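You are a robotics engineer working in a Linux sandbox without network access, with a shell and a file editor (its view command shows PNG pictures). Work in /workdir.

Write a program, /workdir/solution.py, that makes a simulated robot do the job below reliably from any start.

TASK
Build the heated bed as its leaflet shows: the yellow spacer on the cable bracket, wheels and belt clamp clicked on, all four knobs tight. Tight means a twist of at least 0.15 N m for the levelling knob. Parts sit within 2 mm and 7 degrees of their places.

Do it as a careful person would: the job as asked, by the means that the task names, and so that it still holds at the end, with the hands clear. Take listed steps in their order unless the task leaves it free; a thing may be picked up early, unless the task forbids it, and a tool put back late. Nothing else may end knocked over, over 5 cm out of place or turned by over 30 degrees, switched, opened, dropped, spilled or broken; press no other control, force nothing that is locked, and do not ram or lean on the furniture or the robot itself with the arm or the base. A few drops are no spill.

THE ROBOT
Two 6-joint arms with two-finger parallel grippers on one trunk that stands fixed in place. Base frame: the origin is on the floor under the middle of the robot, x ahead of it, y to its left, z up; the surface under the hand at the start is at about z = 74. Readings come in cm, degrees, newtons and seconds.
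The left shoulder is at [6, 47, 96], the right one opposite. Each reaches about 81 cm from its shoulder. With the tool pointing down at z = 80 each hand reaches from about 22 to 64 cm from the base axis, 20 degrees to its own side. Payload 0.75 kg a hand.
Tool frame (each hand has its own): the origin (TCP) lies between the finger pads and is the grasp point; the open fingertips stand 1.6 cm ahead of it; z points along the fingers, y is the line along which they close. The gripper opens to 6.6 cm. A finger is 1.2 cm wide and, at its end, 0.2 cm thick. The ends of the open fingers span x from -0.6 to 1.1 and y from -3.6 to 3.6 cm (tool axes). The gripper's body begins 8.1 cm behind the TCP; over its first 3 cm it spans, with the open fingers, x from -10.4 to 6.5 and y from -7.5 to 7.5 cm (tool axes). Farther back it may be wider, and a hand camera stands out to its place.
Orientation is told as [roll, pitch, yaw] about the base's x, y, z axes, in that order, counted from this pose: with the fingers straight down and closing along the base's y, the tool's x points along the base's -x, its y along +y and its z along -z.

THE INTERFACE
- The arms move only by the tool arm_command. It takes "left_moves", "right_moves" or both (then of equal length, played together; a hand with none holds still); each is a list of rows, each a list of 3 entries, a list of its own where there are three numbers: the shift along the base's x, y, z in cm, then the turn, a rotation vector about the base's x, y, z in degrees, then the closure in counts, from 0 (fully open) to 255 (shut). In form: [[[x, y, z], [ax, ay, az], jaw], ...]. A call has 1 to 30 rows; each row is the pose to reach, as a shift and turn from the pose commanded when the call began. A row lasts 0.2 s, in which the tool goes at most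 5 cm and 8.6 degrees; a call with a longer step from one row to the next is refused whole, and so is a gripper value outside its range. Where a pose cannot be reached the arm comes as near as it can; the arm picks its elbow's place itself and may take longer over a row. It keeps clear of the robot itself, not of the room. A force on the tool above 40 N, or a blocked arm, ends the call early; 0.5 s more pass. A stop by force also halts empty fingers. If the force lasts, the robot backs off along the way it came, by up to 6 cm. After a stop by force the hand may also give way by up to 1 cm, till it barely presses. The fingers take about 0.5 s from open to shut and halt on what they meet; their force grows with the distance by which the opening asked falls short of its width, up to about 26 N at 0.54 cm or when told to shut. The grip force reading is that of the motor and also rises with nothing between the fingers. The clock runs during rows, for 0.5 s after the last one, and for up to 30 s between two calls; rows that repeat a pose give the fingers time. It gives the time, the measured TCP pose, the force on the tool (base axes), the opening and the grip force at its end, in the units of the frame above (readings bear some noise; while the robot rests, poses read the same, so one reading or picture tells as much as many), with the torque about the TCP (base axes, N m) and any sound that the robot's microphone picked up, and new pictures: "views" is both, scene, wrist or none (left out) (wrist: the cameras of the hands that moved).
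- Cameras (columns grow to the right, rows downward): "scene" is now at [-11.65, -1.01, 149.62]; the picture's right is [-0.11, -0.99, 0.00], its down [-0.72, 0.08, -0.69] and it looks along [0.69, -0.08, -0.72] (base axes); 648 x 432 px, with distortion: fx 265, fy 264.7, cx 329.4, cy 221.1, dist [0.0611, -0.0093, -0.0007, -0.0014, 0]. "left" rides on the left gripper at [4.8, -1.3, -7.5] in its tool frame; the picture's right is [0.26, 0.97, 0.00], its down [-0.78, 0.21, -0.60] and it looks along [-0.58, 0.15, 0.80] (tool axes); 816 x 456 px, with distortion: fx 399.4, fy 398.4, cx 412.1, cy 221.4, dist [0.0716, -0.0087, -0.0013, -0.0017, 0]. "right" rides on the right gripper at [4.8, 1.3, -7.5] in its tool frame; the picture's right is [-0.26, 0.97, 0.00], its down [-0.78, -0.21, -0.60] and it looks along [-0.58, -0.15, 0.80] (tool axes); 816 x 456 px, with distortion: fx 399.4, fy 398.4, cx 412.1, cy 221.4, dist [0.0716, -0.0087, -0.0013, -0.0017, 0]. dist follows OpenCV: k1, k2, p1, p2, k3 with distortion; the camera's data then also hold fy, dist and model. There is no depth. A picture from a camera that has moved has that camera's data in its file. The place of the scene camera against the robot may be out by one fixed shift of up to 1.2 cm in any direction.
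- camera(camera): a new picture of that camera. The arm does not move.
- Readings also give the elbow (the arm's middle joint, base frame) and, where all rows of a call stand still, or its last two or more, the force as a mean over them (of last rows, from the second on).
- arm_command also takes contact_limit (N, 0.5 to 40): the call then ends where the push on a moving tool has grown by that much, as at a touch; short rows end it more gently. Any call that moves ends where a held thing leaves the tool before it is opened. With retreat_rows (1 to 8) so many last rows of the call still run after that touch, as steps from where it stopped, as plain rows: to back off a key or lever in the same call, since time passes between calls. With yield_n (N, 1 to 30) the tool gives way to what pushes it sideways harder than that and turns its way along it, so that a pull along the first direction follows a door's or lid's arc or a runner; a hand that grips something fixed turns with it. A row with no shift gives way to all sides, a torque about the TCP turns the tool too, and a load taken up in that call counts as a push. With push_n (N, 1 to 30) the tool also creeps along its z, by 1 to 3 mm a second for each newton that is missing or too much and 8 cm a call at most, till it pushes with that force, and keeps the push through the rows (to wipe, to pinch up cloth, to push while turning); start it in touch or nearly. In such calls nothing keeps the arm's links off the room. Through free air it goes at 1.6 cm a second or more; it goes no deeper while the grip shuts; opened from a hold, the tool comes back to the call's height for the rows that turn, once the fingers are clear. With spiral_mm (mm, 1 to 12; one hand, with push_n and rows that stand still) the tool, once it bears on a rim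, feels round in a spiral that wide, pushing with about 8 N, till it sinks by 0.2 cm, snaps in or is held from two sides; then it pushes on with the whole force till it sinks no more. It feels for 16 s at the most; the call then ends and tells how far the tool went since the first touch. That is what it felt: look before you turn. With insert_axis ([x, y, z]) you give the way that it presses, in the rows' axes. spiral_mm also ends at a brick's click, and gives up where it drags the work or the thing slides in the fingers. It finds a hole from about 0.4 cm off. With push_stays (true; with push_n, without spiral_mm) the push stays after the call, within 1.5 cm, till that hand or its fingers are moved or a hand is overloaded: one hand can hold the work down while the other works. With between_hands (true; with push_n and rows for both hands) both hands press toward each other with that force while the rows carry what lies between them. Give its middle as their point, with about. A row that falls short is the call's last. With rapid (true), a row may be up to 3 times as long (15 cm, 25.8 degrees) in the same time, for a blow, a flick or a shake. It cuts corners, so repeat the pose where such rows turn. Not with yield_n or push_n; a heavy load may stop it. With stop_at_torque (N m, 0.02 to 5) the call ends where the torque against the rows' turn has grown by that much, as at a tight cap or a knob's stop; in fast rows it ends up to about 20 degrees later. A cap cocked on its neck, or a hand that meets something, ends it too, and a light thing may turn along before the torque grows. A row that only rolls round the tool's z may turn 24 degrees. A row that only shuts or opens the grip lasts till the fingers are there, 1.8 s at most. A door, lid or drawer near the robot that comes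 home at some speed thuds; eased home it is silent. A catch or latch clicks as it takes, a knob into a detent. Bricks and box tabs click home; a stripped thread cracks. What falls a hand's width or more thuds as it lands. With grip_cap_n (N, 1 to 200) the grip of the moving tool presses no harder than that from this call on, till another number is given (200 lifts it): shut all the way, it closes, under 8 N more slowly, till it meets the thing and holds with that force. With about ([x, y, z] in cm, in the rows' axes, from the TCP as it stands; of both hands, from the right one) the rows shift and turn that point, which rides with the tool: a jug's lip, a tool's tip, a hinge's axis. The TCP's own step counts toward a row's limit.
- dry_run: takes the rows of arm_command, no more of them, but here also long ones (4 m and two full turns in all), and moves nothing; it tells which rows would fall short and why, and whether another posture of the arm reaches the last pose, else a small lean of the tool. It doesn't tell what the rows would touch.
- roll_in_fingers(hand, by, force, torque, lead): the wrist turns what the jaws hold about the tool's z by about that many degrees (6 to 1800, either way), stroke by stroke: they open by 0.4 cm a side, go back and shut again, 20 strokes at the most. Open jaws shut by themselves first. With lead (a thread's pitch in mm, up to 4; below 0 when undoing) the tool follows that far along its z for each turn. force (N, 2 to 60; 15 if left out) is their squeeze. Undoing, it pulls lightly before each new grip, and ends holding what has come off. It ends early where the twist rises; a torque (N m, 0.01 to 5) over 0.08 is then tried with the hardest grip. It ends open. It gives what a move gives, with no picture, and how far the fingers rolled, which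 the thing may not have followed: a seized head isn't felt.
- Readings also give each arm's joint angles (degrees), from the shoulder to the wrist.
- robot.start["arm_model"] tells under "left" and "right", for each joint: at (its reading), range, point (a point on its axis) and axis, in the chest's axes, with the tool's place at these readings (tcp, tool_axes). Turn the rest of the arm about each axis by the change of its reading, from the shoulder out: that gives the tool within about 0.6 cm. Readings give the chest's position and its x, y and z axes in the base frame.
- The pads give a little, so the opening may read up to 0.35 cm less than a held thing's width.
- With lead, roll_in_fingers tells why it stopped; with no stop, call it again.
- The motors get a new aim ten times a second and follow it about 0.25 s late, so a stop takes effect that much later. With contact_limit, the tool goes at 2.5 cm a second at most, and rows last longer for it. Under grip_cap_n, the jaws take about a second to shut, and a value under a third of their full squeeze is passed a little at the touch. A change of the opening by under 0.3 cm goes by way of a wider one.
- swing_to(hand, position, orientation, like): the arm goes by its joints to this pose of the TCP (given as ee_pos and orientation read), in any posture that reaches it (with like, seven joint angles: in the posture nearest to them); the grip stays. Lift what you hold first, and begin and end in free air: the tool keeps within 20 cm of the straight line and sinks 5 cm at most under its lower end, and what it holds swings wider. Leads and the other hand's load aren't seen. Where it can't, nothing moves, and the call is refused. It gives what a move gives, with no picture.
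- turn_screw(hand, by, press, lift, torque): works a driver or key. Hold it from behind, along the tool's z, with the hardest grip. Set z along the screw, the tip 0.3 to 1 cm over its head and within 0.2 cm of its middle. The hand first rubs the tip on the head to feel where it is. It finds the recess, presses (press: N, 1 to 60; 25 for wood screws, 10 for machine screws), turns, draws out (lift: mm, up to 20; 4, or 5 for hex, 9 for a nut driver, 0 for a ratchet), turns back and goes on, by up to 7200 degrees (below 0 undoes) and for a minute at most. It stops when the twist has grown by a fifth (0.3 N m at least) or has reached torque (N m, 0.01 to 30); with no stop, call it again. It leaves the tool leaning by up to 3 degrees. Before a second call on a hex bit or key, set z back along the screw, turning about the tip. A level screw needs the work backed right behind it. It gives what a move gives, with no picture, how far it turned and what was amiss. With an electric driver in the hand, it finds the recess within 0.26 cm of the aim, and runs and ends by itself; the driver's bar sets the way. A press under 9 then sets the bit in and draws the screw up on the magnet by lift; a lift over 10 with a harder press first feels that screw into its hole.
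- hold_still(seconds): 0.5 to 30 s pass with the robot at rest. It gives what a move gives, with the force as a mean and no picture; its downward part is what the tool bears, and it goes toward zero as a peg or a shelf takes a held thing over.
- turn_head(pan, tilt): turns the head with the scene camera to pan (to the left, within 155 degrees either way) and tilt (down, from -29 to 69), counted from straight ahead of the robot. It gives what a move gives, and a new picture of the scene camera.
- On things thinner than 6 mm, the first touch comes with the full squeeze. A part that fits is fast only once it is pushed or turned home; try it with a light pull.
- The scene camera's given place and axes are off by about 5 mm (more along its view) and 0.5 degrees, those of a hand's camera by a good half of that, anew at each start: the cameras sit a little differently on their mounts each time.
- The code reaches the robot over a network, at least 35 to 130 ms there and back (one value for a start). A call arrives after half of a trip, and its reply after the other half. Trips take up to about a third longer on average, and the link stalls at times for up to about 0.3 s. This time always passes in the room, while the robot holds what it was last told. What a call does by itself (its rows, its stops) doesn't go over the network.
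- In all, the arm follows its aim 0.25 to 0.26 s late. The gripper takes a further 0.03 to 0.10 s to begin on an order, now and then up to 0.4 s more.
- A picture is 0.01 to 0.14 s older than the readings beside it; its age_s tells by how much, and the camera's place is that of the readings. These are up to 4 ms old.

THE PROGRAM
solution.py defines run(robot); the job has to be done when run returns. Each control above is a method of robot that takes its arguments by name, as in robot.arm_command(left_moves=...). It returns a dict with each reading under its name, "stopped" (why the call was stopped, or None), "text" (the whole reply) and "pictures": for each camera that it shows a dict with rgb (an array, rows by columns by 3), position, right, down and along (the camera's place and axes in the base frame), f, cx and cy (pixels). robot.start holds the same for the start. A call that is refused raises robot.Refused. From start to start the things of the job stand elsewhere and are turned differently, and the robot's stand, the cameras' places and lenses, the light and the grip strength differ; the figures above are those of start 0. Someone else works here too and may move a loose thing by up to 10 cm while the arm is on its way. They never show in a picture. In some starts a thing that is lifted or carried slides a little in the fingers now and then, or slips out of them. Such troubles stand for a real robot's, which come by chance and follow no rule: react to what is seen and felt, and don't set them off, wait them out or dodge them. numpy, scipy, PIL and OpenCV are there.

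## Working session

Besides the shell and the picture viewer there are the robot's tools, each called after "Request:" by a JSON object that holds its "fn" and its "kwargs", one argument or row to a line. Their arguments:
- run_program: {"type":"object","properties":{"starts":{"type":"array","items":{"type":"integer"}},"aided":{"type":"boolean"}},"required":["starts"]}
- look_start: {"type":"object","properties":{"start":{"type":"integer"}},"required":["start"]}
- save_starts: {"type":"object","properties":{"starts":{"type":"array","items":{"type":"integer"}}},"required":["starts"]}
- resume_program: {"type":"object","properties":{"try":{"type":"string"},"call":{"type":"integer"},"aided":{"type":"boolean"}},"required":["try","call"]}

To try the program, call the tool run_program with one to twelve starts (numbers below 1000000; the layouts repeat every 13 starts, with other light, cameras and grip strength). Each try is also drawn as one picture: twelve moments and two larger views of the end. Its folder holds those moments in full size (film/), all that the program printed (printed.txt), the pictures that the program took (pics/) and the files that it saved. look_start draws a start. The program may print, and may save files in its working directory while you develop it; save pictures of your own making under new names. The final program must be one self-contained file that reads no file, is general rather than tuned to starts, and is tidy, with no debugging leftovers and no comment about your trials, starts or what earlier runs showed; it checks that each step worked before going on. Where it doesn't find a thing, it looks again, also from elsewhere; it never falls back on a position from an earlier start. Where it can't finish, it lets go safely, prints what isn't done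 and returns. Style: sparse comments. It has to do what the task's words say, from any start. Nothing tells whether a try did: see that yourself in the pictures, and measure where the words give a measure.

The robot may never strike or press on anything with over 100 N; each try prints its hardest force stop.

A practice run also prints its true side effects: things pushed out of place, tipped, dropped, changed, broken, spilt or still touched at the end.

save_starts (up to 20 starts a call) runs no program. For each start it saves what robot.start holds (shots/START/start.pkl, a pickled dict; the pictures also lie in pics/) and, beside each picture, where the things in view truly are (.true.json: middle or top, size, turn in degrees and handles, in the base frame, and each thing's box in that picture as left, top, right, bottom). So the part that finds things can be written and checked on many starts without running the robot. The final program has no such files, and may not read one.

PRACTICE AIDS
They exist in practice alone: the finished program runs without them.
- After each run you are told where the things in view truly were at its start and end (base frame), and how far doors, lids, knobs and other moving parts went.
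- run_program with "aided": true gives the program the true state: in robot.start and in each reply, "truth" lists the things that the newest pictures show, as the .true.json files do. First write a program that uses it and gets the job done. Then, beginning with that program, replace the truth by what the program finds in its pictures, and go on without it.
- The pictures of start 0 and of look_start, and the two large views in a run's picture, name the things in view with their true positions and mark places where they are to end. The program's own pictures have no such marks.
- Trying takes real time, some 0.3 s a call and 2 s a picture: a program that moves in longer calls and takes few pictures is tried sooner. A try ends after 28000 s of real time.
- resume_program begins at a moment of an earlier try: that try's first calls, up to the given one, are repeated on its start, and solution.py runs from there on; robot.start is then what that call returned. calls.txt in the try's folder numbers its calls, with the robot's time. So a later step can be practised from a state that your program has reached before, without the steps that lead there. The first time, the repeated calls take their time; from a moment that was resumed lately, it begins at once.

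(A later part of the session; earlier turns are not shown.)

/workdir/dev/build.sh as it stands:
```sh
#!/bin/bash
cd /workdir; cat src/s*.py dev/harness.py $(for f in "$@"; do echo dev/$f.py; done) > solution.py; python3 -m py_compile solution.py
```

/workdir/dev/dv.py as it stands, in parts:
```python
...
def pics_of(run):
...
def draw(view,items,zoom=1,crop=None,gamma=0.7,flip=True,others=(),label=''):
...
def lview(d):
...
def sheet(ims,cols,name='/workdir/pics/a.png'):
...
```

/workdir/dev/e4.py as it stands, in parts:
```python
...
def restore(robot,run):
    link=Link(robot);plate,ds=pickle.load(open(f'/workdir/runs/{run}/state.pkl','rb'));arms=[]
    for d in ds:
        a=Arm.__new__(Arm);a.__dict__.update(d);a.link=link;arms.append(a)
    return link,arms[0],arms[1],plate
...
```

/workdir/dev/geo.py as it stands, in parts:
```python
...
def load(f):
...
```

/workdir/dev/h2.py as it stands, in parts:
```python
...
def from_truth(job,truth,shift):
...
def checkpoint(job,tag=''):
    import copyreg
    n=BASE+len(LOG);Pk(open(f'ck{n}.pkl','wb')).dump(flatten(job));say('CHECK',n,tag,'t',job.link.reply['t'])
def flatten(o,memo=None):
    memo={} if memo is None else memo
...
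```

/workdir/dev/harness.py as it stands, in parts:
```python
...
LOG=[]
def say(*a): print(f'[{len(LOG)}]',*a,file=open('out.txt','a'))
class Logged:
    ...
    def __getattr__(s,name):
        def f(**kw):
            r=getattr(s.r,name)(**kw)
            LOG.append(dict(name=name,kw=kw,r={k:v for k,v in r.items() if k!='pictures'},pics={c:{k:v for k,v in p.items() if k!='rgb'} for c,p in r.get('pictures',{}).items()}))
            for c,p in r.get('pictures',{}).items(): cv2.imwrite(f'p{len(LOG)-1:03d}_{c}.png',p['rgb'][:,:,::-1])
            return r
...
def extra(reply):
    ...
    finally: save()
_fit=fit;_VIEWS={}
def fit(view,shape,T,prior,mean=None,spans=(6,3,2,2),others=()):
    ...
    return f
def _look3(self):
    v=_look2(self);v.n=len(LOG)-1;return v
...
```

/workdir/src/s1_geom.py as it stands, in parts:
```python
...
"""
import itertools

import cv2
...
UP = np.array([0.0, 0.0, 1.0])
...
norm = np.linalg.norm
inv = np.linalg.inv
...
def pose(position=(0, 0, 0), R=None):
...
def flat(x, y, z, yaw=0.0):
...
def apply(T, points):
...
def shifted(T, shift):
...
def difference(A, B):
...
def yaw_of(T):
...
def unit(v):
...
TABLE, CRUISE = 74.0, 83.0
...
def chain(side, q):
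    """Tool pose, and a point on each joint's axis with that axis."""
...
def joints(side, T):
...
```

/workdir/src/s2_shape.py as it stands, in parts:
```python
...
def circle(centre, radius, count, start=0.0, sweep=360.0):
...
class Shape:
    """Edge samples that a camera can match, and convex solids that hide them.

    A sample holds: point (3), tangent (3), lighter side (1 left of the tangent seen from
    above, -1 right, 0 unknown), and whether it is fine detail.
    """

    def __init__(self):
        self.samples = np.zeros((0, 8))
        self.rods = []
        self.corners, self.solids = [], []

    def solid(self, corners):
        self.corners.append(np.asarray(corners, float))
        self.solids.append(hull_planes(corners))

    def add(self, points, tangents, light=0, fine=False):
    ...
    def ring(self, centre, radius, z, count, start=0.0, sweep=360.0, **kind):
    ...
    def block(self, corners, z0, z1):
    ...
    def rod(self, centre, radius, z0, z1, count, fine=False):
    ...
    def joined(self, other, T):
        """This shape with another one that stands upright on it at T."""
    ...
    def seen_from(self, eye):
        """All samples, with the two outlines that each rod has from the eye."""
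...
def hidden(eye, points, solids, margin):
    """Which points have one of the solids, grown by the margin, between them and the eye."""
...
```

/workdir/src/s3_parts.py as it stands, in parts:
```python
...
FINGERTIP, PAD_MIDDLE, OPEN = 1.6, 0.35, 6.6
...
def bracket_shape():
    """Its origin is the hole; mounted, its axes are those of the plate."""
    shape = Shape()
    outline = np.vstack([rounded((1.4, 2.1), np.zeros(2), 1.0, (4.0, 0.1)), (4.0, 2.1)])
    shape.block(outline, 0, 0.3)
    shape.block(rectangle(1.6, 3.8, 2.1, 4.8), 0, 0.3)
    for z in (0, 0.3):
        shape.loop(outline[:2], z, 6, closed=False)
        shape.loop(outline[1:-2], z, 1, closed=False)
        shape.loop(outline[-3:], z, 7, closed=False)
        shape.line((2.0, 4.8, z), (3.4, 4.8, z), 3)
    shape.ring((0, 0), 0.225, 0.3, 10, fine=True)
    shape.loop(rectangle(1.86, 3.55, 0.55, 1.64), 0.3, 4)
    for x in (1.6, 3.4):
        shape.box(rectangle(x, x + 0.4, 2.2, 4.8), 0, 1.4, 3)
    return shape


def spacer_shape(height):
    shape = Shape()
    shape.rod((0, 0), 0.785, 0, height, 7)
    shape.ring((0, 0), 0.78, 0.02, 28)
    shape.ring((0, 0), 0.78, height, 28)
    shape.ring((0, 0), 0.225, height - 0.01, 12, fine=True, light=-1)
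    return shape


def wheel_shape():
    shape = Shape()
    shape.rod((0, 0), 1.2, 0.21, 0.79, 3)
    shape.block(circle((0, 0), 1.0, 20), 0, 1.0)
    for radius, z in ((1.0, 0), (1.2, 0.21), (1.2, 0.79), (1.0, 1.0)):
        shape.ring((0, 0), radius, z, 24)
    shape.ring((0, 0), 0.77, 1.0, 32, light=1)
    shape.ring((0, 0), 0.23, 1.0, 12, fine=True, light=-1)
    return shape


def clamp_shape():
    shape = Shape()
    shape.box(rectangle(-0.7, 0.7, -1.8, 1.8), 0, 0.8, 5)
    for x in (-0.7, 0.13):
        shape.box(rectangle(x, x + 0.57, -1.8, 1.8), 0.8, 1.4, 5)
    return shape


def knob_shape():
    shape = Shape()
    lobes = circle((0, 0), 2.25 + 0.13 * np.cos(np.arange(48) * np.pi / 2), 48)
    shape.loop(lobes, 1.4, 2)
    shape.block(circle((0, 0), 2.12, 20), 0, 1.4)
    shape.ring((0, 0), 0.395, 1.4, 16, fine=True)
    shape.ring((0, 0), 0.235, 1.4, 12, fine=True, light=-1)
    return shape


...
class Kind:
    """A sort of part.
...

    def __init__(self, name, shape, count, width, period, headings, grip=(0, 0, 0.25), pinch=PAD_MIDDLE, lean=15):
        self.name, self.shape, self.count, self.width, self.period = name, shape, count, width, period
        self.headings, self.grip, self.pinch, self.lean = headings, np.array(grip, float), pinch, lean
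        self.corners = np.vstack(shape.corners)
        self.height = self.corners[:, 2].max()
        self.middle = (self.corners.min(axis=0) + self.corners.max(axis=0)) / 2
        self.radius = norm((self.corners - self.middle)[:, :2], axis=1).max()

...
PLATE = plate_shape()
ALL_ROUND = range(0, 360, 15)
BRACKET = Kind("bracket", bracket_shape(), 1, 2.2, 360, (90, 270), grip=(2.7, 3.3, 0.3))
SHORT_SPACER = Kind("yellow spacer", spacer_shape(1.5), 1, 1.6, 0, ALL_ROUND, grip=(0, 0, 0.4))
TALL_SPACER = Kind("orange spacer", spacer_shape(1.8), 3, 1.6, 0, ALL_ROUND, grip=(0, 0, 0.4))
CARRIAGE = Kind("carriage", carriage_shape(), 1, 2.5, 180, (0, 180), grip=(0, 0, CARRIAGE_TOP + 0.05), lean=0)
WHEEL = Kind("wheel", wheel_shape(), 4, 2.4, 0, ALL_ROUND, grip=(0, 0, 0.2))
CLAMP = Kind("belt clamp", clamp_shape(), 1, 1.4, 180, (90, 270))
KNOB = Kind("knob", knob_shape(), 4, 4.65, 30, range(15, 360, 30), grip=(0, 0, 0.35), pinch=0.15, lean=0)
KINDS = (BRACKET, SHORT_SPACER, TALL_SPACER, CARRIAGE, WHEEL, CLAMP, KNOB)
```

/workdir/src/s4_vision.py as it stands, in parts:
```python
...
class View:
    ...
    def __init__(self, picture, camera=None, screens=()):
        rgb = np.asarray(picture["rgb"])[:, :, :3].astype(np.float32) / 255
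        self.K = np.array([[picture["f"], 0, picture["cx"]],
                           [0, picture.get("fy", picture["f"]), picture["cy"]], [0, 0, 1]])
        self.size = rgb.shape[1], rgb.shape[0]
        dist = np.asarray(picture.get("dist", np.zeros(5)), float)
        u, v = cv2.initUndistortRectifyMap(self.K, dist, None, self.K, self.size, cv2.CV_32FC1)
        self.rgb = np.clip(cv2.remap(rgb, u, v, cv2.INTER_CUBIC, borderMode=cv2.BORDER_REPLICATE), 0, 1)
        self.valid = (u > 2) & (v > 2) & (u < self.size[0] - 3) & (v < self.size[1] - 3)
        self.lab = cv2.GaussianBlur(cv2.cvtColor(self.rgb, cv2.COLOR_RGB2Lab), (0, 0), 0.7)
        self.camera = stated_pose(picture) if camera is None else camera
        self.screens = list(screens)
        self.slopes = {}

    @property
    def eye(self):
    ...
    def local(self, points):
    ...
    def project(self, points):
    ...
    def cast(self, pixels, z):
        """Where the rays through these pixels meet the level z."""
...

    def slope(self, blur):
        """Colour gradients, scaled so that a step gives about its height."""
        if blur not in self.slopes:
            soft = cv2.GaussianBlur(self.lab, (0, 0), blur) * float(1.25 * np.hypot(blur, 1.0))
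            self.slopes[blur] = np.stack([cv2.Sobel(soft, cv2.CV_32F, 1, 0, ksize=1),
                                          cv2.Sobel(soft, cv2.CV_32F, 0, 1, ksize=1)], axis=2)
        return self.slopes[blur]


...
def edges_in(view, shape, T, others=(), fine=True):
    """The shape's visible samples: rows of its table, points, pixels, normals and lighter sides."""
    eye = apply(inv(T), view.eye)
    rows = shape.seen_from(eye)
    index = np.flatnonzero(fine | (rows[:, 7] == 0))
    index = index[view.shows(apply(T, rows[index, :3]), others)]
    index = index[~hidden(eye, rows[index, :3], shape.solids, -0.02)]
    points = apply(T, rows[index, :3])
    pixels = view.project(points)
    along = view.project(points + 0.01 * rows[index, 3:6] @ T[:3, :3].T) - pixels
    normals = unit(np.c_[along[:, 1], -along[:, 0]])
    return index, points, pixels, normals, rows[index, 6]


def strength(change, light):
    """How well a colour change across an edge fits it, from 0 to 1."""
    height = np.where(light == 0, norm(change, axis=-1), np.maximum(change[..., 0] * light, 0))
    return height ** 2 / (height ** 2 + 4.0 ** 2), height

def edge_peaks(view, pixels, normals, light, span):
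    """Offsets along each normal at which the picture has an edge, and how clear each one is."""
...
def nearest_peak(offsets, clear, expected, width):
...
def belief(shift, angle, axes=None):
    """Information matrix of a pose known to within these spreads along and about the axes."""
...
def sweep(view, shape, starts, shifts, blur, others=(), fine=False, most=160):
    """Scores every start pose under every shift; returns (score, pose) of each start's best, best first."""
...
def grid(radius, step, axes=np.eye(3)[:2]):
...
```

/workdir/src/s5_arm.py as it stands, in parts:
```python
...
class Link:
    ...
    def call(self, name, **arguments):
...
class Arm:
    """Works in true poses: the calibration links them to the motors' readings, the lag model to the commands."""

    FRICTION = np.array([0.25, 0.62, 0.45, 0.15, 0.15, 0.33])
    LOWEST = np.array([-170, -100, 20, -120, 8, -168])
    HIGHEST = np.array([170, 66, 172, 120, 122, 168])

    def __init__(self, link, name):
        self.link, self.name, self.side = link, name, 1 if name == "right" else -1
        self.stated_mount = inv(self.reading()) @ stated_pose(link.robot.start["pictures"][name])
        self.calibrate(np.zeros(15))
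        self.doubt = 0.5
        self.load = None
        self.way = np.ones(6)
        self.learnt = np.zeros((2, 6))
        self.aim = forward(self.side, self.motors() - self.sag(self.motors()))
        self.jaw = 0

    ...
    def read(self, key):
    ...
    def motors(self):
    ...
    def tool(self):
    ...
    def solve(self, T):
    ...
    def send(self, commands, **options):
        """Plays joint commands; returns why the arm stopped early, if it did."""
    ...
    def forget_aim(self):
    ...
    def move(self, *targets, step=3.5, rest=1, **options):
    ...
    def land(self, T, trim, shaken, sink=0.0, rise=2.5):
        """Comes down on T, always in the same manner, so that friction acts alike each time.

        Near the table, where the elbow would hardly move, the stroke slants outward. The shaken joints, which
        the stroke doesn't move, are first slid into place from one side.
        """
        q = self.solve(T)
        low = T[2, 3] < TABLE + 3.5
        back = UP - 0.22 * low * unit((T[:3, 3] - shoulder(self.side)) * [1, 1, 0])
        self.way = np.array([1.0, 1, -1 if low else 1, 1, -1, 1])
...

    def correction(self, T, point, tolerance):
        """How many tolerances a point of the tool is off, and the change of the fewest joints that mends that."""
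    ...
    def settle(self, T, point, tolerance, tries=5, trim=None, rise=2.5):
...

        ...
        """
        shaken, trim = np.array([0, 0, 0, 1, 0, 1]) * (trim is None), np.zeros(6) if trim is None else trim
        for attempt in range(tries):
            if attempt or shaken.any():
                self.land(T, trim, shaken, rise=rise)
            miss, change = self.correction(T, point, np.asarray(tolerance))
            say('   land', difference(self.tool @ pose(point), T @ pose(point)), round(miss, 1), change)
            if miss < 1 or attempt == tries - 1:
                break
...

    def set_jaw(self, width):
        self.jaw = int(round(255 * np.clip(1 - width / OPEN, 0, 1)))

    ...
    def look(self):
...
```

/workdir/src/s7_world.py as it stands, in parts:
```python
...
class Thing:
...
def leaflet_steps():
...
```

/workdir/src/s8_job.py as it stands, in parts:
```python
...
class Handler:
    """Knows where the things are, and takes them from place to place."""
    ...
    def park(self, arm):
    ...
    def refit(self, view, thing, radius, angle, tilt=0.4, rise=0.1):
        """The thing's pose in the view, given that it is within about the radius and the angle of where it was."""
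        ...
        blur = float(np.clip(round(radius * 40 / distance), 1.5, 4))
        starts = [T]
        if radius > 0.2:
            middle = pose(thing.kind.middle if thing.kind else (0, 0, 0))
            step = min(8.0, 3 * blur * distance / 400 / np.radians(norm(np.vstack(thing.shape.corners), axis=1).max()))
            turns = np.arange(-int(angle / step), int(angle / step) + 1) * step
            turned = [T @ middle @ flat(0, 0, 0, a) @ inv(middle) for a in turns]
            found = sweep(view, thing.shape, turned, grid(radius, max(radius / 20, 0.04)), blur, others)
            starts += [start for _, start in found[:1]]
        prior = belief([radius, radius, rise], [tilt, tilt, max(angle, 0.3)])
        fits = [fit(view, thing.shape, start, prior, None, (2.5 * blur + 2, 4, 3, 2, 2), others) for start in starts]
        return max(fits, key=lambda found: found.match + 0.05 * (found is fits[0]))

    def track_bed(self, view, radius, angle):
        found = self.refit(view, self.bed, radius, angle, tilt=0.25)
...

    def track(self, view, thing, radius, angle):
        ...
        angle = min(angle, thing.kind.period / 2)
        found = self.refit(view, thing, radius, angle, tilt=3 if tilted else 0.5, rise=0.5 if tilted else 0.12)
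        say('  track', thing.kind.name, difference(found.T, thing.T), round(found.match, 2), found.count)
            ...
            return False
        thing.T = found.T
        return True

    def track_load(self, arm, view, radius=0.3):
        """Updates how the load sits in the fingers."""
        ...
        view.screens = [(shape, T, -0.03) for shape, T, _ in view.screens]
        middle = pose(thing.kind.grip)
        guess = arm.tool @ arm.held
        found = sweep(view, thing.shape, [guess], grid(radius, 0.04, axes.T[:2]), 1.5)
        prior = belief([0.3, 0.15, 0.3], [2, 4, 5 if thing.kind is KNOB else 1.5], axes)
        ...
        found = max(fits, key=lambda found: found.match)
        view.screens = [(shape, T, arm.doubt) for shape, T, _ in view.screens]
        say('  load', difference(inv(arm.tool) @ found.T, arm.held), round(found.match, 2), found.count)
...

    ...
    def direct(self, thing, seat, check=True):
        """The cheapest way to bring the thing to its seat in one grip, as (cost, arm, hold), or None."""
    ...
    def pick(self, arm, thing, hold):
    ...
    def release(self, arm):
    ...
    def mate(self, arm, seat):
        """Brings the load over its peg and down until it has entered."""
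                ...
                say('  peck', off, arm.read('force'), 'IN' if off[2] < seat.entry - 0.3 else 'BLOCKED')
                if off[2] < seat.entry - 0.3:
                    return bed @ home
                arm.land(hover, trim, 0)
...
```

```bash
cd /workdir
cd dev && cat > an10.py <<'EOF'
from dv import *
def groups(shape,eye):
    rows=shape.seen_from(eye);return [(round(float(np.hypot(r[0],r[1])),2),round(float(r[2]),2)) if r[5]<.5 else 'rod' for r in rows]
def diag(run,ns,kind,tight,k=-1):
    P={d['i']+1:d for d in pics_of(run)};out={}
    for n in ns:
        d=P[n];v=lview(d);T=d['e']['fits'][k][0]
        if tight: T=flat(*v.cast(v.project(T[:3,3]),74)[:2],74,yaw_of(T));prior=belief([.3,.3,.005],[.05,.05,3])
        else: v.screens=[(s,t,-.03) for s,t,_ in v.screens];prior=belief(.3,2)
        f=fit(v,kind.shape,T,prior,None,(3,2,2));idx,pts,px,nm,light=edges_in(v,kind.shape,f.T);off,cl=edge_peaks(v,px,nm,light,3);o,w=nearest_peak(off,cl,np.zeros(len(px)),1.5)
        outw=unit((pts-f.T[:3,3])*[1,1,0]);sg=((v.project(pts+.01*outw)-px)*nm).sum(1)/.01
        G=groups(kind.shape,apply(inv(f.T),v.eye))
        for i,oo,ww,s in zip(idx,o,w,sg):
            if ww>.2: out.setdefault(G[i],[]).append((oo*np.sign(s),oo/s))
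            else: out.setdefault(G[i],[]).append((np.nan,np.nan))
    print(kind.name,ns)
    for g,a in out.items(): a=np.array(a);print('  ',g,len(a),'seen %.2f'%np.isfinite(a[:,0]).mean(),'px %.2f cm %.3f'%tuple(np.nanmedian(a,0)),'sd %.2f'%np.nanstd(a[:,0]))
diag('017',[10,54,79,103],WHEEL,1);diag('017',[16,62,88,112],WHEEL,0,0)
diag('016',[46,66,87],TALL_SPACER,1);diag('016',[51,73,94],TALL_SPACER,0,0);diag('016',[23],SHORT_SPACER,1)
ims=[]
for run,n,k,kind in (('017',10,-1,WHEEL),('017',16,0,WHEEL),('016',46,-1,TALL_SPACER),('016',51,0,TALL_SPACER),('017',133,-1,CLAMP),('017',142,0,CLAMP)):
    d={d['i']+1:d for d in pics_of(run)}[n];v=lview(d);v.screens=[(s,t,-.03) for s,t,_ in v.screens];T=d['e']['fits'][k][0];q=apply(T,kind.middle);c=v.project(q);h=int(1.15*kind.radius*400/v.local(q)[2]+8)
    ims.append(draw(v,[(kind.shape,T)],480/(2*h),(int(c[0]-h),int(c[1]-h),2*h,2*h),gamma=.5))
sheet(ims,3)
EOF
python3 an10.py 2>&1 | grep -v Warn
```

```text
wheel [10, 54, 79, 103]
   (1.2, 0.21) 45 seen 0.98 px -0.43 cm -0.013 sd 0.48
   (1.2, 0.79) 96 seen 0.88 px -0.33 cm -0.010 sd 0.41
   (1.0, 1.0) 96 seen 0.82 px -0.67 cm -0.019 sd 1.08
   (0.77, 1.0) 128 seen 1.00 px -0.42 cm -0.013 sd 0.31
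   (0.23, 1.0) 48 seen 1.00 px 1.46 cm 0.046 sd 0.81
   rod 24 seen 1.00 px -0.33 cm -0.009 sd 0.36
wheel [16, 62, 88, 112]
   (1.2, 0.21) 43 seen 0.95 px 0.21 cm 0.005 sd 0.65
   (1.2, 0.79) 84 seen 0.76 px 0.30 cm 0.008 sd 0.69
   (1.0, 1.0) 96 seen 0.98 px -0.20 cm -0.005 sd 0.61
   (0.77, 1.0) 128 seen 1.00 px -0.06 cm -0.001 sd 0.17
   (0.23, 1.0) 48 seen 0.50 px 2.38 cm 0.070 sd 0.95
   rod 24 seen 0.92 px -0.13 cm -0.003 sd 0.70
orange spacer [46, 66, 87]
   (0.78, 0.02) 44 seen 1.00 px -0.52 cm -0.017 sd 0.44
   (0.78, 1.8) 84 seen 1.00 px 0.21 cm 0.006 sd 0.45
   (0.23, 1.79) 36 seen 1.00 px 0.10 cm 0.003 sd 0.23
   rod 42 seen 1.00 px 0.04 cm 0.001 sd 0.22
orange spacer [51, 73, 94]
   (0.78, 0.02) 41 seen 1.00 px -0.02 cm -0.001 sd 0.55
   (0.78, 1.8) 82 seen 0.95 px -0.03 cm -0.001 sd 0.59
   (0.23, 1.79) 36 seen 1.00 px 0.09 cm 0.003 sd 0.47
   rod 31 seen 0.97 px 0.17 cm 0.004 sd 0.91
yellow spacer [23]
   (0.78, 0.02) 11 seen 1.00 px -0.34 cm -0.011 sd 0.79
   (0.78, 1.5) 28 seen 0.96 px 0.56 cm 0.017 sd 0.43
   (0.23, 1.49) 12 seen 1.00 px 0.11 cm 0.003 sd 0.11
   rod 14 seen 1.00 px 0.37 cm 0.011 sd 0.15
wrote /workdir/pics/a.png (960, 1440, 3)
```

View /workdir/pics/a.png

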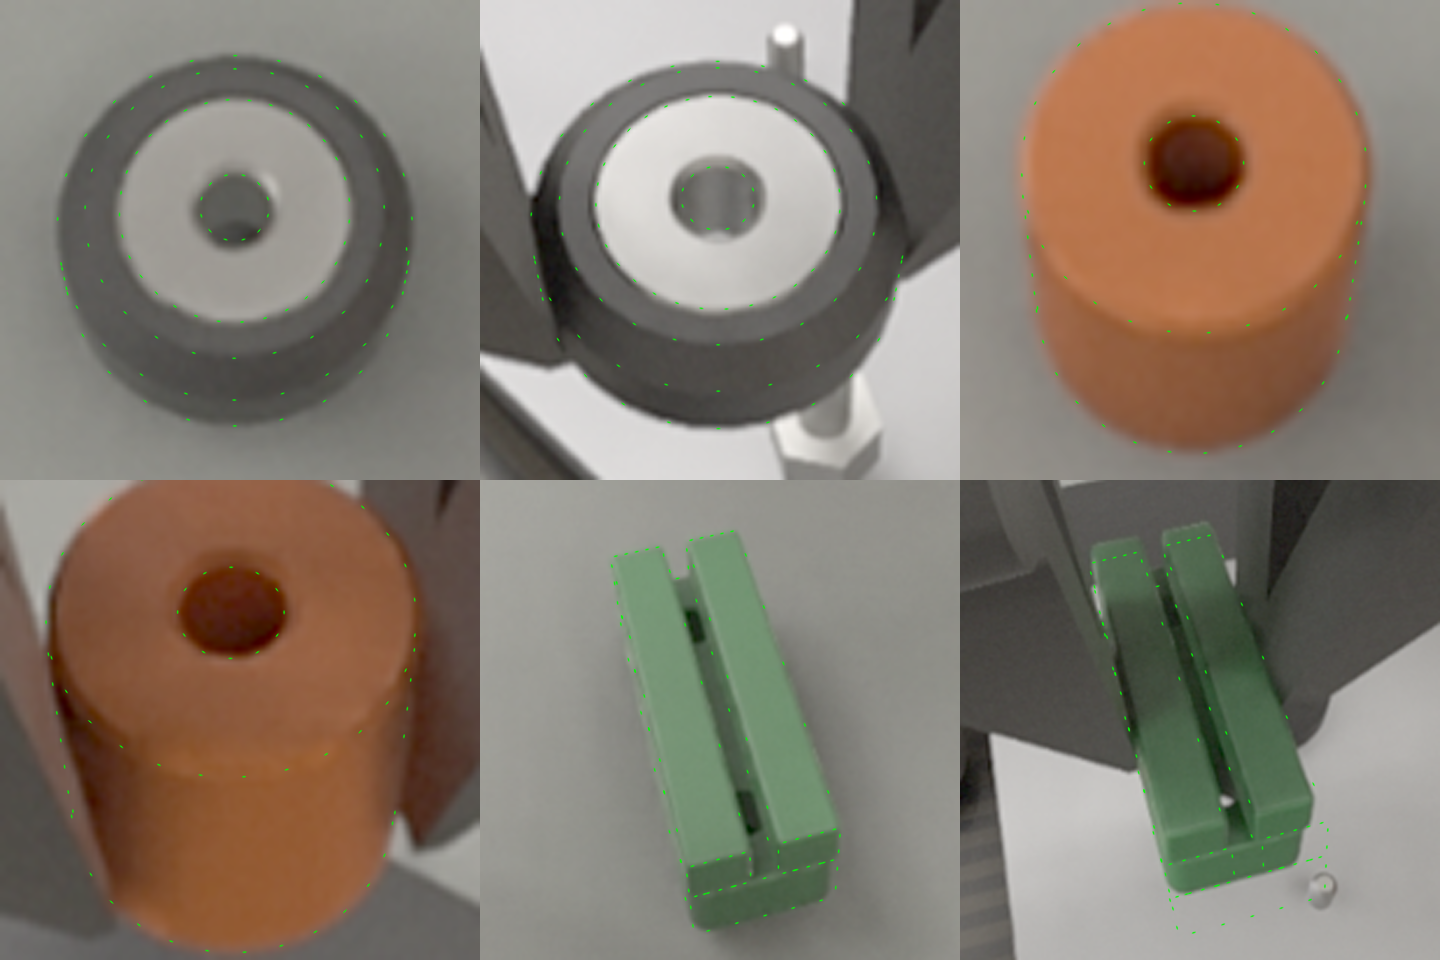

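```bash
cd /workdir/dev && cat > an11.py <<'EOF'
from dv import *
out={}
for S in range(13):
    for c in ('left','right','scene'):
        im=cv2.imread(f'/workdir/shots/{S}/pics/000_{c}.png');st=pickle.load(open(f'/workdir/shots/{S}/start.pkl','rb'));rgb=cv2.GaussianBlur(np.asarray(st['pictures'][c]['rgb'])[:,:,:3].astype(np.float32)/255,(0,0),.7)
        a=rgb[...,0]-(rgb[...,1]+rgb[...,2])/2;b=.866*(rgb[...,1]-rgb[...,2]);m=rgb.max(2)+.08;s=np.hypot(a,b)/m;h=np.degrees(np.arctan2(b,a))
        for t in json.load(open(f'/workdir/shots/{S}/pics/000_{c}.true.json'))['things']:
            l,u,r,d=t['box'];sl=np.s_[max(u,0):d,max(l,0):r]
            if s[sl].size<20 or 'plate' in t['name'] or 'carr' in t['name']: continue
            k=s[sl]>=np.percentile(s[sl],75)
            out.setdefault((t['name'],c=='scene'),[]).append((np.median(h[sl][k]),np.median(s[sl][k]),np.median(m[sl][k])-.08))
        g=(s<.2)&(m>.4);out.setdefault(('grey',c=='scene'),[]).append((np.median((a/m)[g]),np.median((b/m)[g]),np.median(m[g])-.08))
for k,v in sorted(out.items()):
    v=np.array(v);print(k,len(v),*[np.percentile(v[:,j],[0,10,50,90,100]).round(2) for j in range(3)])
EOF
python3 an11.py
```

```text
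Traceback (most recent call last):
  File "/workdir/dev/an11.py", line 8, in <module>
    l,u,r,d=t['box'];sl=np.s_[max(u,0):d,max(l,0):r]
            ~^^^^^^^
KeyError: 'box'
```

```bash
cd /workdir/dev && sed -i "s/            l,u,r,d=t\['box'\];/            l,u,r,d=t.get('box',[0,0,0,0]);/" an11.py && python3 an11.py
```

```text
('belt clamp', False) 13 [ 38.67 109.52 118.5  128.1  131.27] [0.09 0.29 0.34 0.35 0.36] [0.26 0.34 0.43 0.47 0.59]
('belt clamp', True) 13 [108.46 116.86 125.37 131.59 132.3 ] [0.21 0.27 0.31 0.33 0.35] [0.3  0.32 0.35 0.39 0.41]
('cable bracket', False) 13 [-143.36 -142.47 -141.11 -140.14 -139.95] [0.28 0.41 0.49 0.51 0.52] [0.3  0.54 0.64 0.71 0.71]
('cable bracket', True) 13 [-148.4  -143.43 -140.59 -139.2  -138.2 ] [0.13 0.26 0.42 0.45 0.49] [0.26 0.36 0.51 0.56 0.6 ]
('grey', False) 26 [-0.05 -0.04  0.01  0.06  0.14] [-0.01  0.01  0.04  0.07  0.08] [0.39 0.48 0.59 0.68 0.77]
('grey', True) 13 [-0.04 -0.02  0.02  0.08  0.11] [-0.01  0.    0.03  0.07  0.09] [0.5  0.51 0.56 0.63 0.69]
('levelling knob', False) 42 [-158.31    1.33    2.89   30.52  137.  ] [0.03 0.21 0.58 0.65 0.69] [0.19 0.47 0.68 0.83 0.96]
('levelling knob', True) 52 [0.92 1.76 2.76 4.3  4.94] [0.52 0.59 0.61 0.64 0.67] [0.46 0.58 0.69 0.78 0.9 ]
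('rail wheel', False) 44 [-156.8    28.95   45.16  145.28  171.21] [0.02 0.03 0.06 0.1  0.11] [0.18 0.22 0.31 0.47 0.62]
('rail wheel', True) 51 [-166.9    31.47   50.92  155.39  173.8 ] [0.02 0.04 0.06 0.12 0.13] [0.2  0.23 0.32 0.43 0.49]
('short bed spacer', False) 11 [34.33 44.87 46.83 48.24 50.05] [0.34 0.35 0.64 0.65 0.66] [0.31 0.45 0.54 0.75 0.87]
('short bed spacer', True) 13 [42.52 45.19 47.53 51.3  53.25] [0.45 0.48 0.52 0.56 0.59] [0.45 0.49 0.56 0.69 0.7 ]
('tall bed spacer', False) 33 [14.8  15.23 16.2  17.04 37.44] [0.27 0.59 0.62 0.64 0.65] [0.24 0.45 0.58 0.73 0.84]
('tall bed spacer', True) 38 [14.62 15.09 16.14 17.63 18.13] [0.45 0.5  0.56 0.6  0.63] [0.42 0.43 0.54 0.62 0.65]
```

```bash
cd /workdir
python3 - <<'EOF'
p='src/s1_geom.py';s=open(p).read()
s=s.replace("import itertools\n","import copy\nimport itertools\n")
open(p,'w').write(s)
p='src/s2_shape.py';s=open(p).read()
s=s.replace('''    above, -1 right, 0 unknown), and whether it is fine detail.
    """

    def __init__(self):
''','''    above, -1 right, 0 unknown), and whether it is fine detail. A colour is a hue and a saturation.
    """

    def __init__(self, colour=None):
        self.colour = colour
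''')
open(p,'w').write(s)
p='src/s3_parts.py';s=open(p).read()
s=s.replace('''axes are those of the plate."""
    shape = Shape()''','''axes are those of the plate."""
    shape = Shape((-141, 0.48))''')
s=s.replace('''def spacer_shape(height):
    shape = Shape()''','''def spacer_shape(height, colour):
    shape = Shape(colour)''')
s=s.replace("spacer_shape(1.5)","spacer_shape(1.5, (47, 0.6))").replace("spacer_shape(1.8)","spacer_shape(1.8, (16, 0.6))")
s=s.replace("shape.ring((0, 0), 0.78, 0.02, 28)\n    shape.ring((0, 0), 0.78, height, 28)","shape.ring((0, 0), 0.78, 0.04, 28)\n    shape.ring((0, 0), 0.785, height - 0.01, 28)")
s=s.replace('''    shape.rod((0, 0), 1.2, 0.21, 0.79, 3)
    shape.block(circle((0, 0), 1.0, 20), 0, 1.0)
    for radius, z in ((1.0, 0), (1.2, 0.21), (1.2, 0.79), (1.0, 1.0)):
        shape.ring((0, 0), radius, z, 24)
    shape.ring((0, 0), 0.77, 1.0, 32, light=1)
    shape.ring((0, 0), 0.23, 1.0, 12, fine=True, light=-1)
''','''    shape.rod((0, 0), 1.19, 0.21, 0.79, 3)
    shape.block(circle((0, 0), 0.98, 20), 0, 1.0)
    for radius, z in ((0.98, 0), (1.19, 0.21), (1.19, 0.79), (0.98, 1.0)):
        shape.ring((0, 0), radius, z, 24, fine=radius < 1)
    shape.ring((0, 0), 0.757, 1.0, 32, light=1)
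    shape.ring((0, 0), 0.29, 1.0, 12, fine=True, light=-1)
''')
s=s.replace('''def clamp_shape():
    shape = Shape()''','''def clamp_shape():
    shape = Shape((122, 0.33))''')
s=s.replace('''def knob_shape():
    shape = Shape()''','''def knob_shape():
    shape = Shape((3, 0.6))''')
s=s.replace("grip=(0, 0, 0.25), pinch","grip=(0, 0, 0.45), pinch").replace("grip=(2.7, 3.3, 0.3)","grip=(2.7, 3.3, 0.45)")
s=s.replace(", ALL_ROUND, grip=(0, 0, 0.4))",", ALL_ROUND)").replace("grip=(0, 0, 0.2))","grip=(0, 0, 0.35))").replace("grip=(0, 0, 0.35), pinch=0.15","pinch=0.15").replace("CARRIAGE_TOP + 0.05","CARRIAGE_TOP + 0.15")
s=s.replace('WHEEL = Kind("wheel", wheel_shape(), 4, 2.4,','WHEEL = Kind("wheel", wheel_shape(), 4, 2.35,')
open(p,'w').write(s)

p='src/s4_vision.py';s=open(p).read()
s=s.replace("        self.slopes = {}\n\n    @property","        self.slopes, self.tints, self.outlines = {}, {}, False\n\n    @property")
s=s.replace('''    def slope(self, blur):''','''    def chroma(self):
        """Hue and saturation as a complex number for each pixel, with the colour cast taken out."""
        if None not in self.tints:
            rgb = cv2.GaussianBlur(self.rgb, (0, 0), 0.7)
            some = rgb[::4, ::4].reshape(-1, 3)
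            grey = some[(np.ptp(some, axis=1) < 0.22 * some.max(axis=1)) & (some.max(axis=1) > 0.25)]
            if len(grey) > 200:
                rgb = rgb * np.median(grey.mean(axis=1, keepdims=True) / grey, axis=0)
            self.tints[None] = rgb @ np.exp(2j * np.pi / 3 * np.arange(3)).astype(np.complex64) / (rgb.max(axis=2) + 0.08)
        return self.tints[None]

    def tint(self, colour):
        """How much each pixel has of the colour, from 0 to 1."""
        if colour not in self.tints:
            share = self.chroma() * np.complex64(np.exp(-1j * np.radians(colour[0])) / colour[1])
            self.tints[colour] = np.clip(1.6 * (share.real - 1.5 * np.abs(share.imag)) - 0.2, 0, 1)
        return self.tints[colour]

    def tinted(self, shape):
        """The view in which a coloured shape is matched by its outline alone."""
        if shape.colour is None:
            return self
        view = copy.copy(self)
        view.lab, view.slopes, view.outlines = self.tint(shape.colour)[..., None] * np.float32([30, 0, 0]), {}, True
        return view

    def slope(self, blur):''')
s=s.replace('''    normals = unit(np.c_[along[:, 1], -along[:, 0]])
    return index, points, pixels, normals, rows[index, 6]
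''','''    normals = unit(np.c_[along[:, 1], -along[:, 0]])
    light = rows[index, 6]
    if not view.outlines:
        return index, points, pixels, normals, light
    ahead, behind = (hidden(eye, apply(inv(T), view.cast(pixels + step * normals, T[2, 3] - 4)), shape.solids, 0)
                     for step in (1.5, -1.5))
    return [column[ahead != behind] for column in (index, points, pixels, normals, ahead * 2.0 - 1)]
''')
s+='''

def search(view, shape, starts, shifts, blur, prior, mean=None, others=()):
    """The best fit from the first start pose or from the best place of a sweep."""
    rough = view.tinted(shape)
    swept = [T for _, T in sweep(rough, shape, starts, shifts, blur, others)[:1]]
    tries = [(starts[0], (3, 2, 2))] + [(T, (2.5 * blur + 3, 4, 3, 2, 2)) for T in starts[:1] + swept]
    best = max((fit(rough, shape, T, prior, mean, spans, others) for T, spans in tries), key=lambda found: found.match)
    if rough is not view and best.count:
        sharp = fit(view, shape, best.T, prior, mean, (2, 1.5, 1.5), others)
        best.T, best.count = sharp.T, sharp.count
    return best
'''
open(p,'w').write(s)

p='src/s5_arm.py';s=open(p).read()
s=s.replace("        self.learnt = np.zeros((2, 6))\n","        self.learnt, self.habits = np.zeros((2, 6)), np.zeros((2, 6))\n")
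s=s.replace("        low = T[2, 3] < TABLE + 3.5\n","        low = T[2, 3] < self.LOW\n")
s=s.replace("    LOWEST =","    SOFTNESS = np.array([0, 0.00216, 0.00252, 0.055, 0.0155, 0])\n    LOW = TABLE + 3.5\n    LOWEST =")
s=s.replace('''        shaken, trim = np.array([0, 0, 0, 1, 0, 1]) * (trim is None), np.zeros(6) if trim is None else trim
        for attempt in range(tries):
            if attempt or shaken.any():
                self.land(T, trim, shaken, rise=rise)
            miss, change = self.correction(T, point, np.asarray(tolerance))
''','''        fresh, habit = trim is None, self.habits[int(T[2, 3] < self.LOW)]
        shaken, trim = np.array([0, 0, 0, 1, 0, 1]) * fresh, habit.copy() if fresh else trim
        for attempt in range(tries):
            if attempt or fresh:
                self.land(T, trim, shaken, rise=rise)
            miss, change = self.correction(T, point, np.asarray(tolerance))
            if fresh and not attempt:
                habit += 0.4 * np.clip(change, -0.4, 0.4) * [0, 1, 1, 0, 1, 0]
''')
s=s.replace('''    def set_jaw(self''','''    def press(self, start, force):
        """Bears straight down with about this force on what the tool touches under the joint command start."""
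        T, points, axes = chain(self.side, self.motors())
        give = self.SOFTNESS * (axes * np.cross(T[:3, 3] - points, -UP)).sum(axis=1)
        now = joints(self.side, self.aim)
        return self.send([now + (start + force * give - now) * s for s in (0.25, 0.5, 0.75, 1, 1, 1)])

    def set_jaw(self''')
open(p,'w').write(s)

p='src/s8_job.py';s=open(p).read()
a=s.index("        starts = [T]\n");b=s.index("    def track_bed")
s=s[:a]+'''        middle = pose(thing.kind.middle if thing.kind else (0, 0, 0))
        step = min(8.0, 3 * blur * distance / 400 / np.radians(norm(np.vstack(thing.shape.corners), axis=1).max()))
        turns = sorted(np.arange(-int(angle / step), int(angle / step) + 1) * step, key=abs)
        starts = [T @ middle @ flat(0, 0, 0, a) @ inv(middle) for a in turns]
        prior = belief([radius, radius, rise], [tilt, tilt, max(angle, 0.3)])
        return search(view, thing.shape, starts, grid(radius, max(radius / 20, 0.04)), blur, prior, None, others)

'''+s[b:]
s=s.replace("rise=0.5 if tilted else 0.12)","rise=0.5 if tilted else 0.02)")
s=s.replace("        thing.T = found.T\n        return True\n\n    def track_load","        thing.T = found.T if tilted else flat(*found.T[:2, 3], thing.T[2, 3], yaw_of(found.T))\n        return True\n\n    def track_load")
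a=s.index("        found = sweep(view, thing.shape, [guess]");b=s.index("        view.screens = [(shape, T, arm.doubt)")
s=s[:a]+'''        prior = belief([0.3, 0.15, 0.1], [2, 4, 5 if thing.kind is KNOB else 1.5], axes)
        lever = np.eye(6)
        lever[:3, 3:] = np.radians(np.cross(np.eye(3), guess[:3, :3] @ thing.kind.grip).T)
        found = search(view, thing.shape, [guess], grid(radius, 0.04, axes.T[:2]), 1.5, lever.T @ prior @ lever, guess)
'''+s[b:]
s=s.replace("        middle = pose(thing.kind.grip)\n","")
open(p,'w').write(s)
p='dev/e4.py';s=open(p).read()
s=s.replace("a.link=link;","a.link=link;a.habits=np.zeros((2,6));")
open(p,'w').write(s)
p='dev/harness.py';s=open(p).read()
a=s.index("_fit=fit");b=s.index("def _look3")
s=s[:a]+'''_search=search
def search(view,shape,starts,shifts,blur,prior,mean=None,others=()):
    f=_search(view,shape,starts,shifts,blur,prior,mean,others)
    if hasattr(view,'n'): LOG[view.n].setdefault('fits',[]).append((f.T,f.match,f.count)+tuple(a.astype(np.float32) for a in edges_in(view,shape,f.T,others)[2:4]))
    return f
'''+s[b:]
s=s.replace("            for c,p in r.get('pictures',{}).items(): cv2","            if r.get('stopped'): say('STOPPED',name,str(r['stopped'])[:110])\n            for c,p in r.get('pictures',{}).items(): cv2")
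open(p,'w').write(s)
EOF
cat > dev/e10.py <<'EOF'
def done(job,arm,seat,place):
    thing=arm.load or job.last;tool=place@inv(arm.held)
    if arm.load: job.release(arm)
    arm.set_jaw(OPEN);arm.move(shifted(tool,4*UP));v=arm.look()
    job.track_bed(v,.8,3);thing.T=job.bed.T@seat.T@flat(0,0,0,yaw_of(inv(job.bed.T@seat.T)@place));f=job.refit(v,thing,.3,3,1,.3)
    say(' seat',seat.name,difference(inv(job.bed.T)@f.T,seat.T),round(f.match,2))
    job.loose.remove(thing);seat.filled=True;job.bed.shape=job.bed.shape.joined(thing.shape,inv(job.bed.T)@thing.T)
def info(arm,place,tag): say('  ',tag,difference(arm.tool@arm.held,place),arm.read('force'),arm.read('wrist_torque'),arm.width,extra(arm.link.reply))
def slide(job,arm,seat,place):
    arm.move(shifted(place@inv(arm.held),-.1*UP),step=.5);info(arm,place,'slid')
def click(job,arm,seat,place):
    slide(job,arm,seat,place);q=joints(arm.side,arm.aim)
    for f in (5,10,15,20,25):
        arm.press(q,f);info(arm,place,f'press {f}')
        if 'click' in job.link.reply['text']: break
    arm.press(q,0);info(arm,place,'eased')
def screw(job,arm,seat,place):
    info(arm,place,'pecked');q=joints(arm.side,arm.aim);say(q)
    for k in range(2):
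        qs=[q+np.array([0,0,0,0,0,arm.side*a]) for a in (15,30,45,60)];q=qs[-1];arm.send(qs+qs[-1:]);info(arm,place,'turned')
    job.last=arm.load;arm.load=None
    for k in range(4):
        r=job.link.call('roll_in_fingers',hand=arm.name,by=1800,lead=0.7,torque=0.22);info(arm,place,'rolled');arm.forget_aim()
    arm.set_jaw(OPEN)
def main(robot):
    link,L,R,plate=restore(robot,'009_start0')
    job=Handler.__new__(Handler);job.link=link;job.arms=(L,R);L.load=R.load=None;job.bed=Thing(None,plate,PLATE);job.loose=[];job.active=None
    from_truth(job,json.load(open('/workdir/shots/0/pics/000_scene.true.json'))['things'],[.45,-.05]);job.steps=leaflet_steps()
    for seats,finish in zip(job.steps,(slide,slide,slide,click,click,screw)):
      while any(not s.filled for s in seats):
        if job.active: job.park(job.active)
        plans=[(job.direct(t,seat),t,seat) for seat in seats if not seat.filled for t in job.loose if t.kind is seat.kind];plans=[p for p in plans if p[0]]
        if not plans: say('no plan',[s.name for s in seats if not s.filled]);break
        (cost,arm,hold),thing,seat=min(plans,key=lambda p:p[0][0]);say(seat.name,arm.name,cost,thing.T[:3,3],arm.solve(thing.T@hold))
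        job.pick(arm,thing,hold)
        try: place=job.mate(arm,seat)
        except Trouble as e:
            say(e)
            if finish is not screw: raise
        finish(job,arm,seat,place);done(job,arm,seat,place)
EOF
python3 - <<'EOF'
p='/workdir/src/s8_job.py';s=open(p).read()
s=s.replace("                if off[2] < seat.entry - 0.3:\n","                if off[2] < seat.entry - 0.3 or kind is KNOB:\n")
open(p,'w').write(s)
EOF
dev/build.sh e4 h2 e10; cd dev; cat > t1.py <<'EOF'
from dv import *
for run,n,k,kind in (('017',142,0,CLAMP),('016',51,0,TALL_SPACER),('016',7,0,BRACKET)):
    d={d['i']+1:d for d in pics_of(run)}[n];v=lview(d);v.screens=[(s,t,-.03) for s,t,_ in v.screens];T=d['e']['fits'][k][0];t=time.time()
    f=search(v,kind.shape,[T],grid(.5,.04),1.5,belief(.3,2));print(kind.name,difference(f.T,T),f.match,f.count,time.time()-t)
EOF
python3 t1.py
```

```text
belt clamp [ 0.412 -0.037 -0.178 -0.271  1.558 -0.909] 0.6282996107352575 100 0.1475050449371338
orange spacer [-0.013 -0.008  0.02   0.05   0.102 -0.001] 0.7875637084201081 64 0.1124732494354248
bracket [-0.    -0.    -0.001  0.233 -0.163  0.053] 0.8469104496593134 90 0.1223459243774414
```

Request:
{"fn": "resume_program", "kwargs": {
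  "try": "009_start0",
  "call": 36
}}

```text
start 0: the program ran to its end; ended at 922 s after 299 calls; force stops 0; side effects: none; picture: runs/019_start0/film.png
truly, at the start (base frame, cm): heated bed plate middle [36.0, 4.5, 75.8], turned -91.0 degrees; cable bracket middle [53.1, 14.9, 74.7], turned -87.0 degrees; short bed spacer middle [57.4, 9.3, 74.7], turned -109.0 degrees; tall bed spacer middle [60.5, -21.3, 74.9], turned -31.0 degrees; tall bed spacer middle [52.4, 4.3, 74.9], turned 23.0 degrees; tall bed spacer middle [47.5, -18.6, 74.9], turned -135.0 degrees; bed carriage middle [44.9, 32.7, 76.2], turned -95.0 degrees; rail wheel middle [43.4, -12.3, 74.5], turned -124.0 degrees; rail wheel middle [34.3, -12.8, 74.5], turned 86.0 degrees; rail wheel middle [49.9, -24.7, 74.5], turned -108.0 degrees; rail wheel middle [43.2, -26.3, 74.5], turned -156.0 degrees; belt clamp middle [54.5, -28.5, 74.7], turned -38.0 degrees; levelling knob middle [26.0, -23.7, 74.7], turned -173.0 degrees; levelling knob middle [24.5, -33.2, 74.7], turned 155.0 degrees; levelling knob middle [60.3, -7.2, 74.7], turned 77.0 degrees; levelling knob middle [37.8, -37.1, 74.7], turned -100.0 degrees
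truly, at the end (base frame, cm): heated bed plate middle [34.9, 7.5, 75.8], turned -95.0 degrees; cable bracket middle [45.9, 13.6, 75.0], turned -95.0 degrees; bed carriage middle [35.0, 7.5, 77.1], turned -95.0 degrees; rail wheel middle [38.7, 4.1, 77.7], turned -111.0 degrees; rail wheel middle [34.3, -12.8, 74.5], turned 86.0 degrees; rail wheel middle [31.3, 11.0, 77.7], turned -92.0 degrees; rail wheel middle [30.7, 4.8, 77.7], turned -126.0 degrees; belt clamp middle [35.0, 7.5, 77.2], turned -95.0 degrees; levelling knob middle [25.7, -0.2, 77.6], turned 37.0 degrees; levelling knob middle [24.5, -33.2, 74.7], turned 155.0 degrees; levelling knob middle [60.3, -7.2, 74.7], turned 77.0 degrees; levelling knob middle [42.6, -1.7, 77.6], turned 154.0 degrees; green lead middle [32.4, 49.0, 74.3]; green plug middle [43.3, 46.6, 74.5], turned -90.0 degrees; green plug middle [43.3, 51.4, 74.5], turned -90.0 degrees; carriage rest middle [39.2, 24.1, 74.9], turned -102.0 degrees
```

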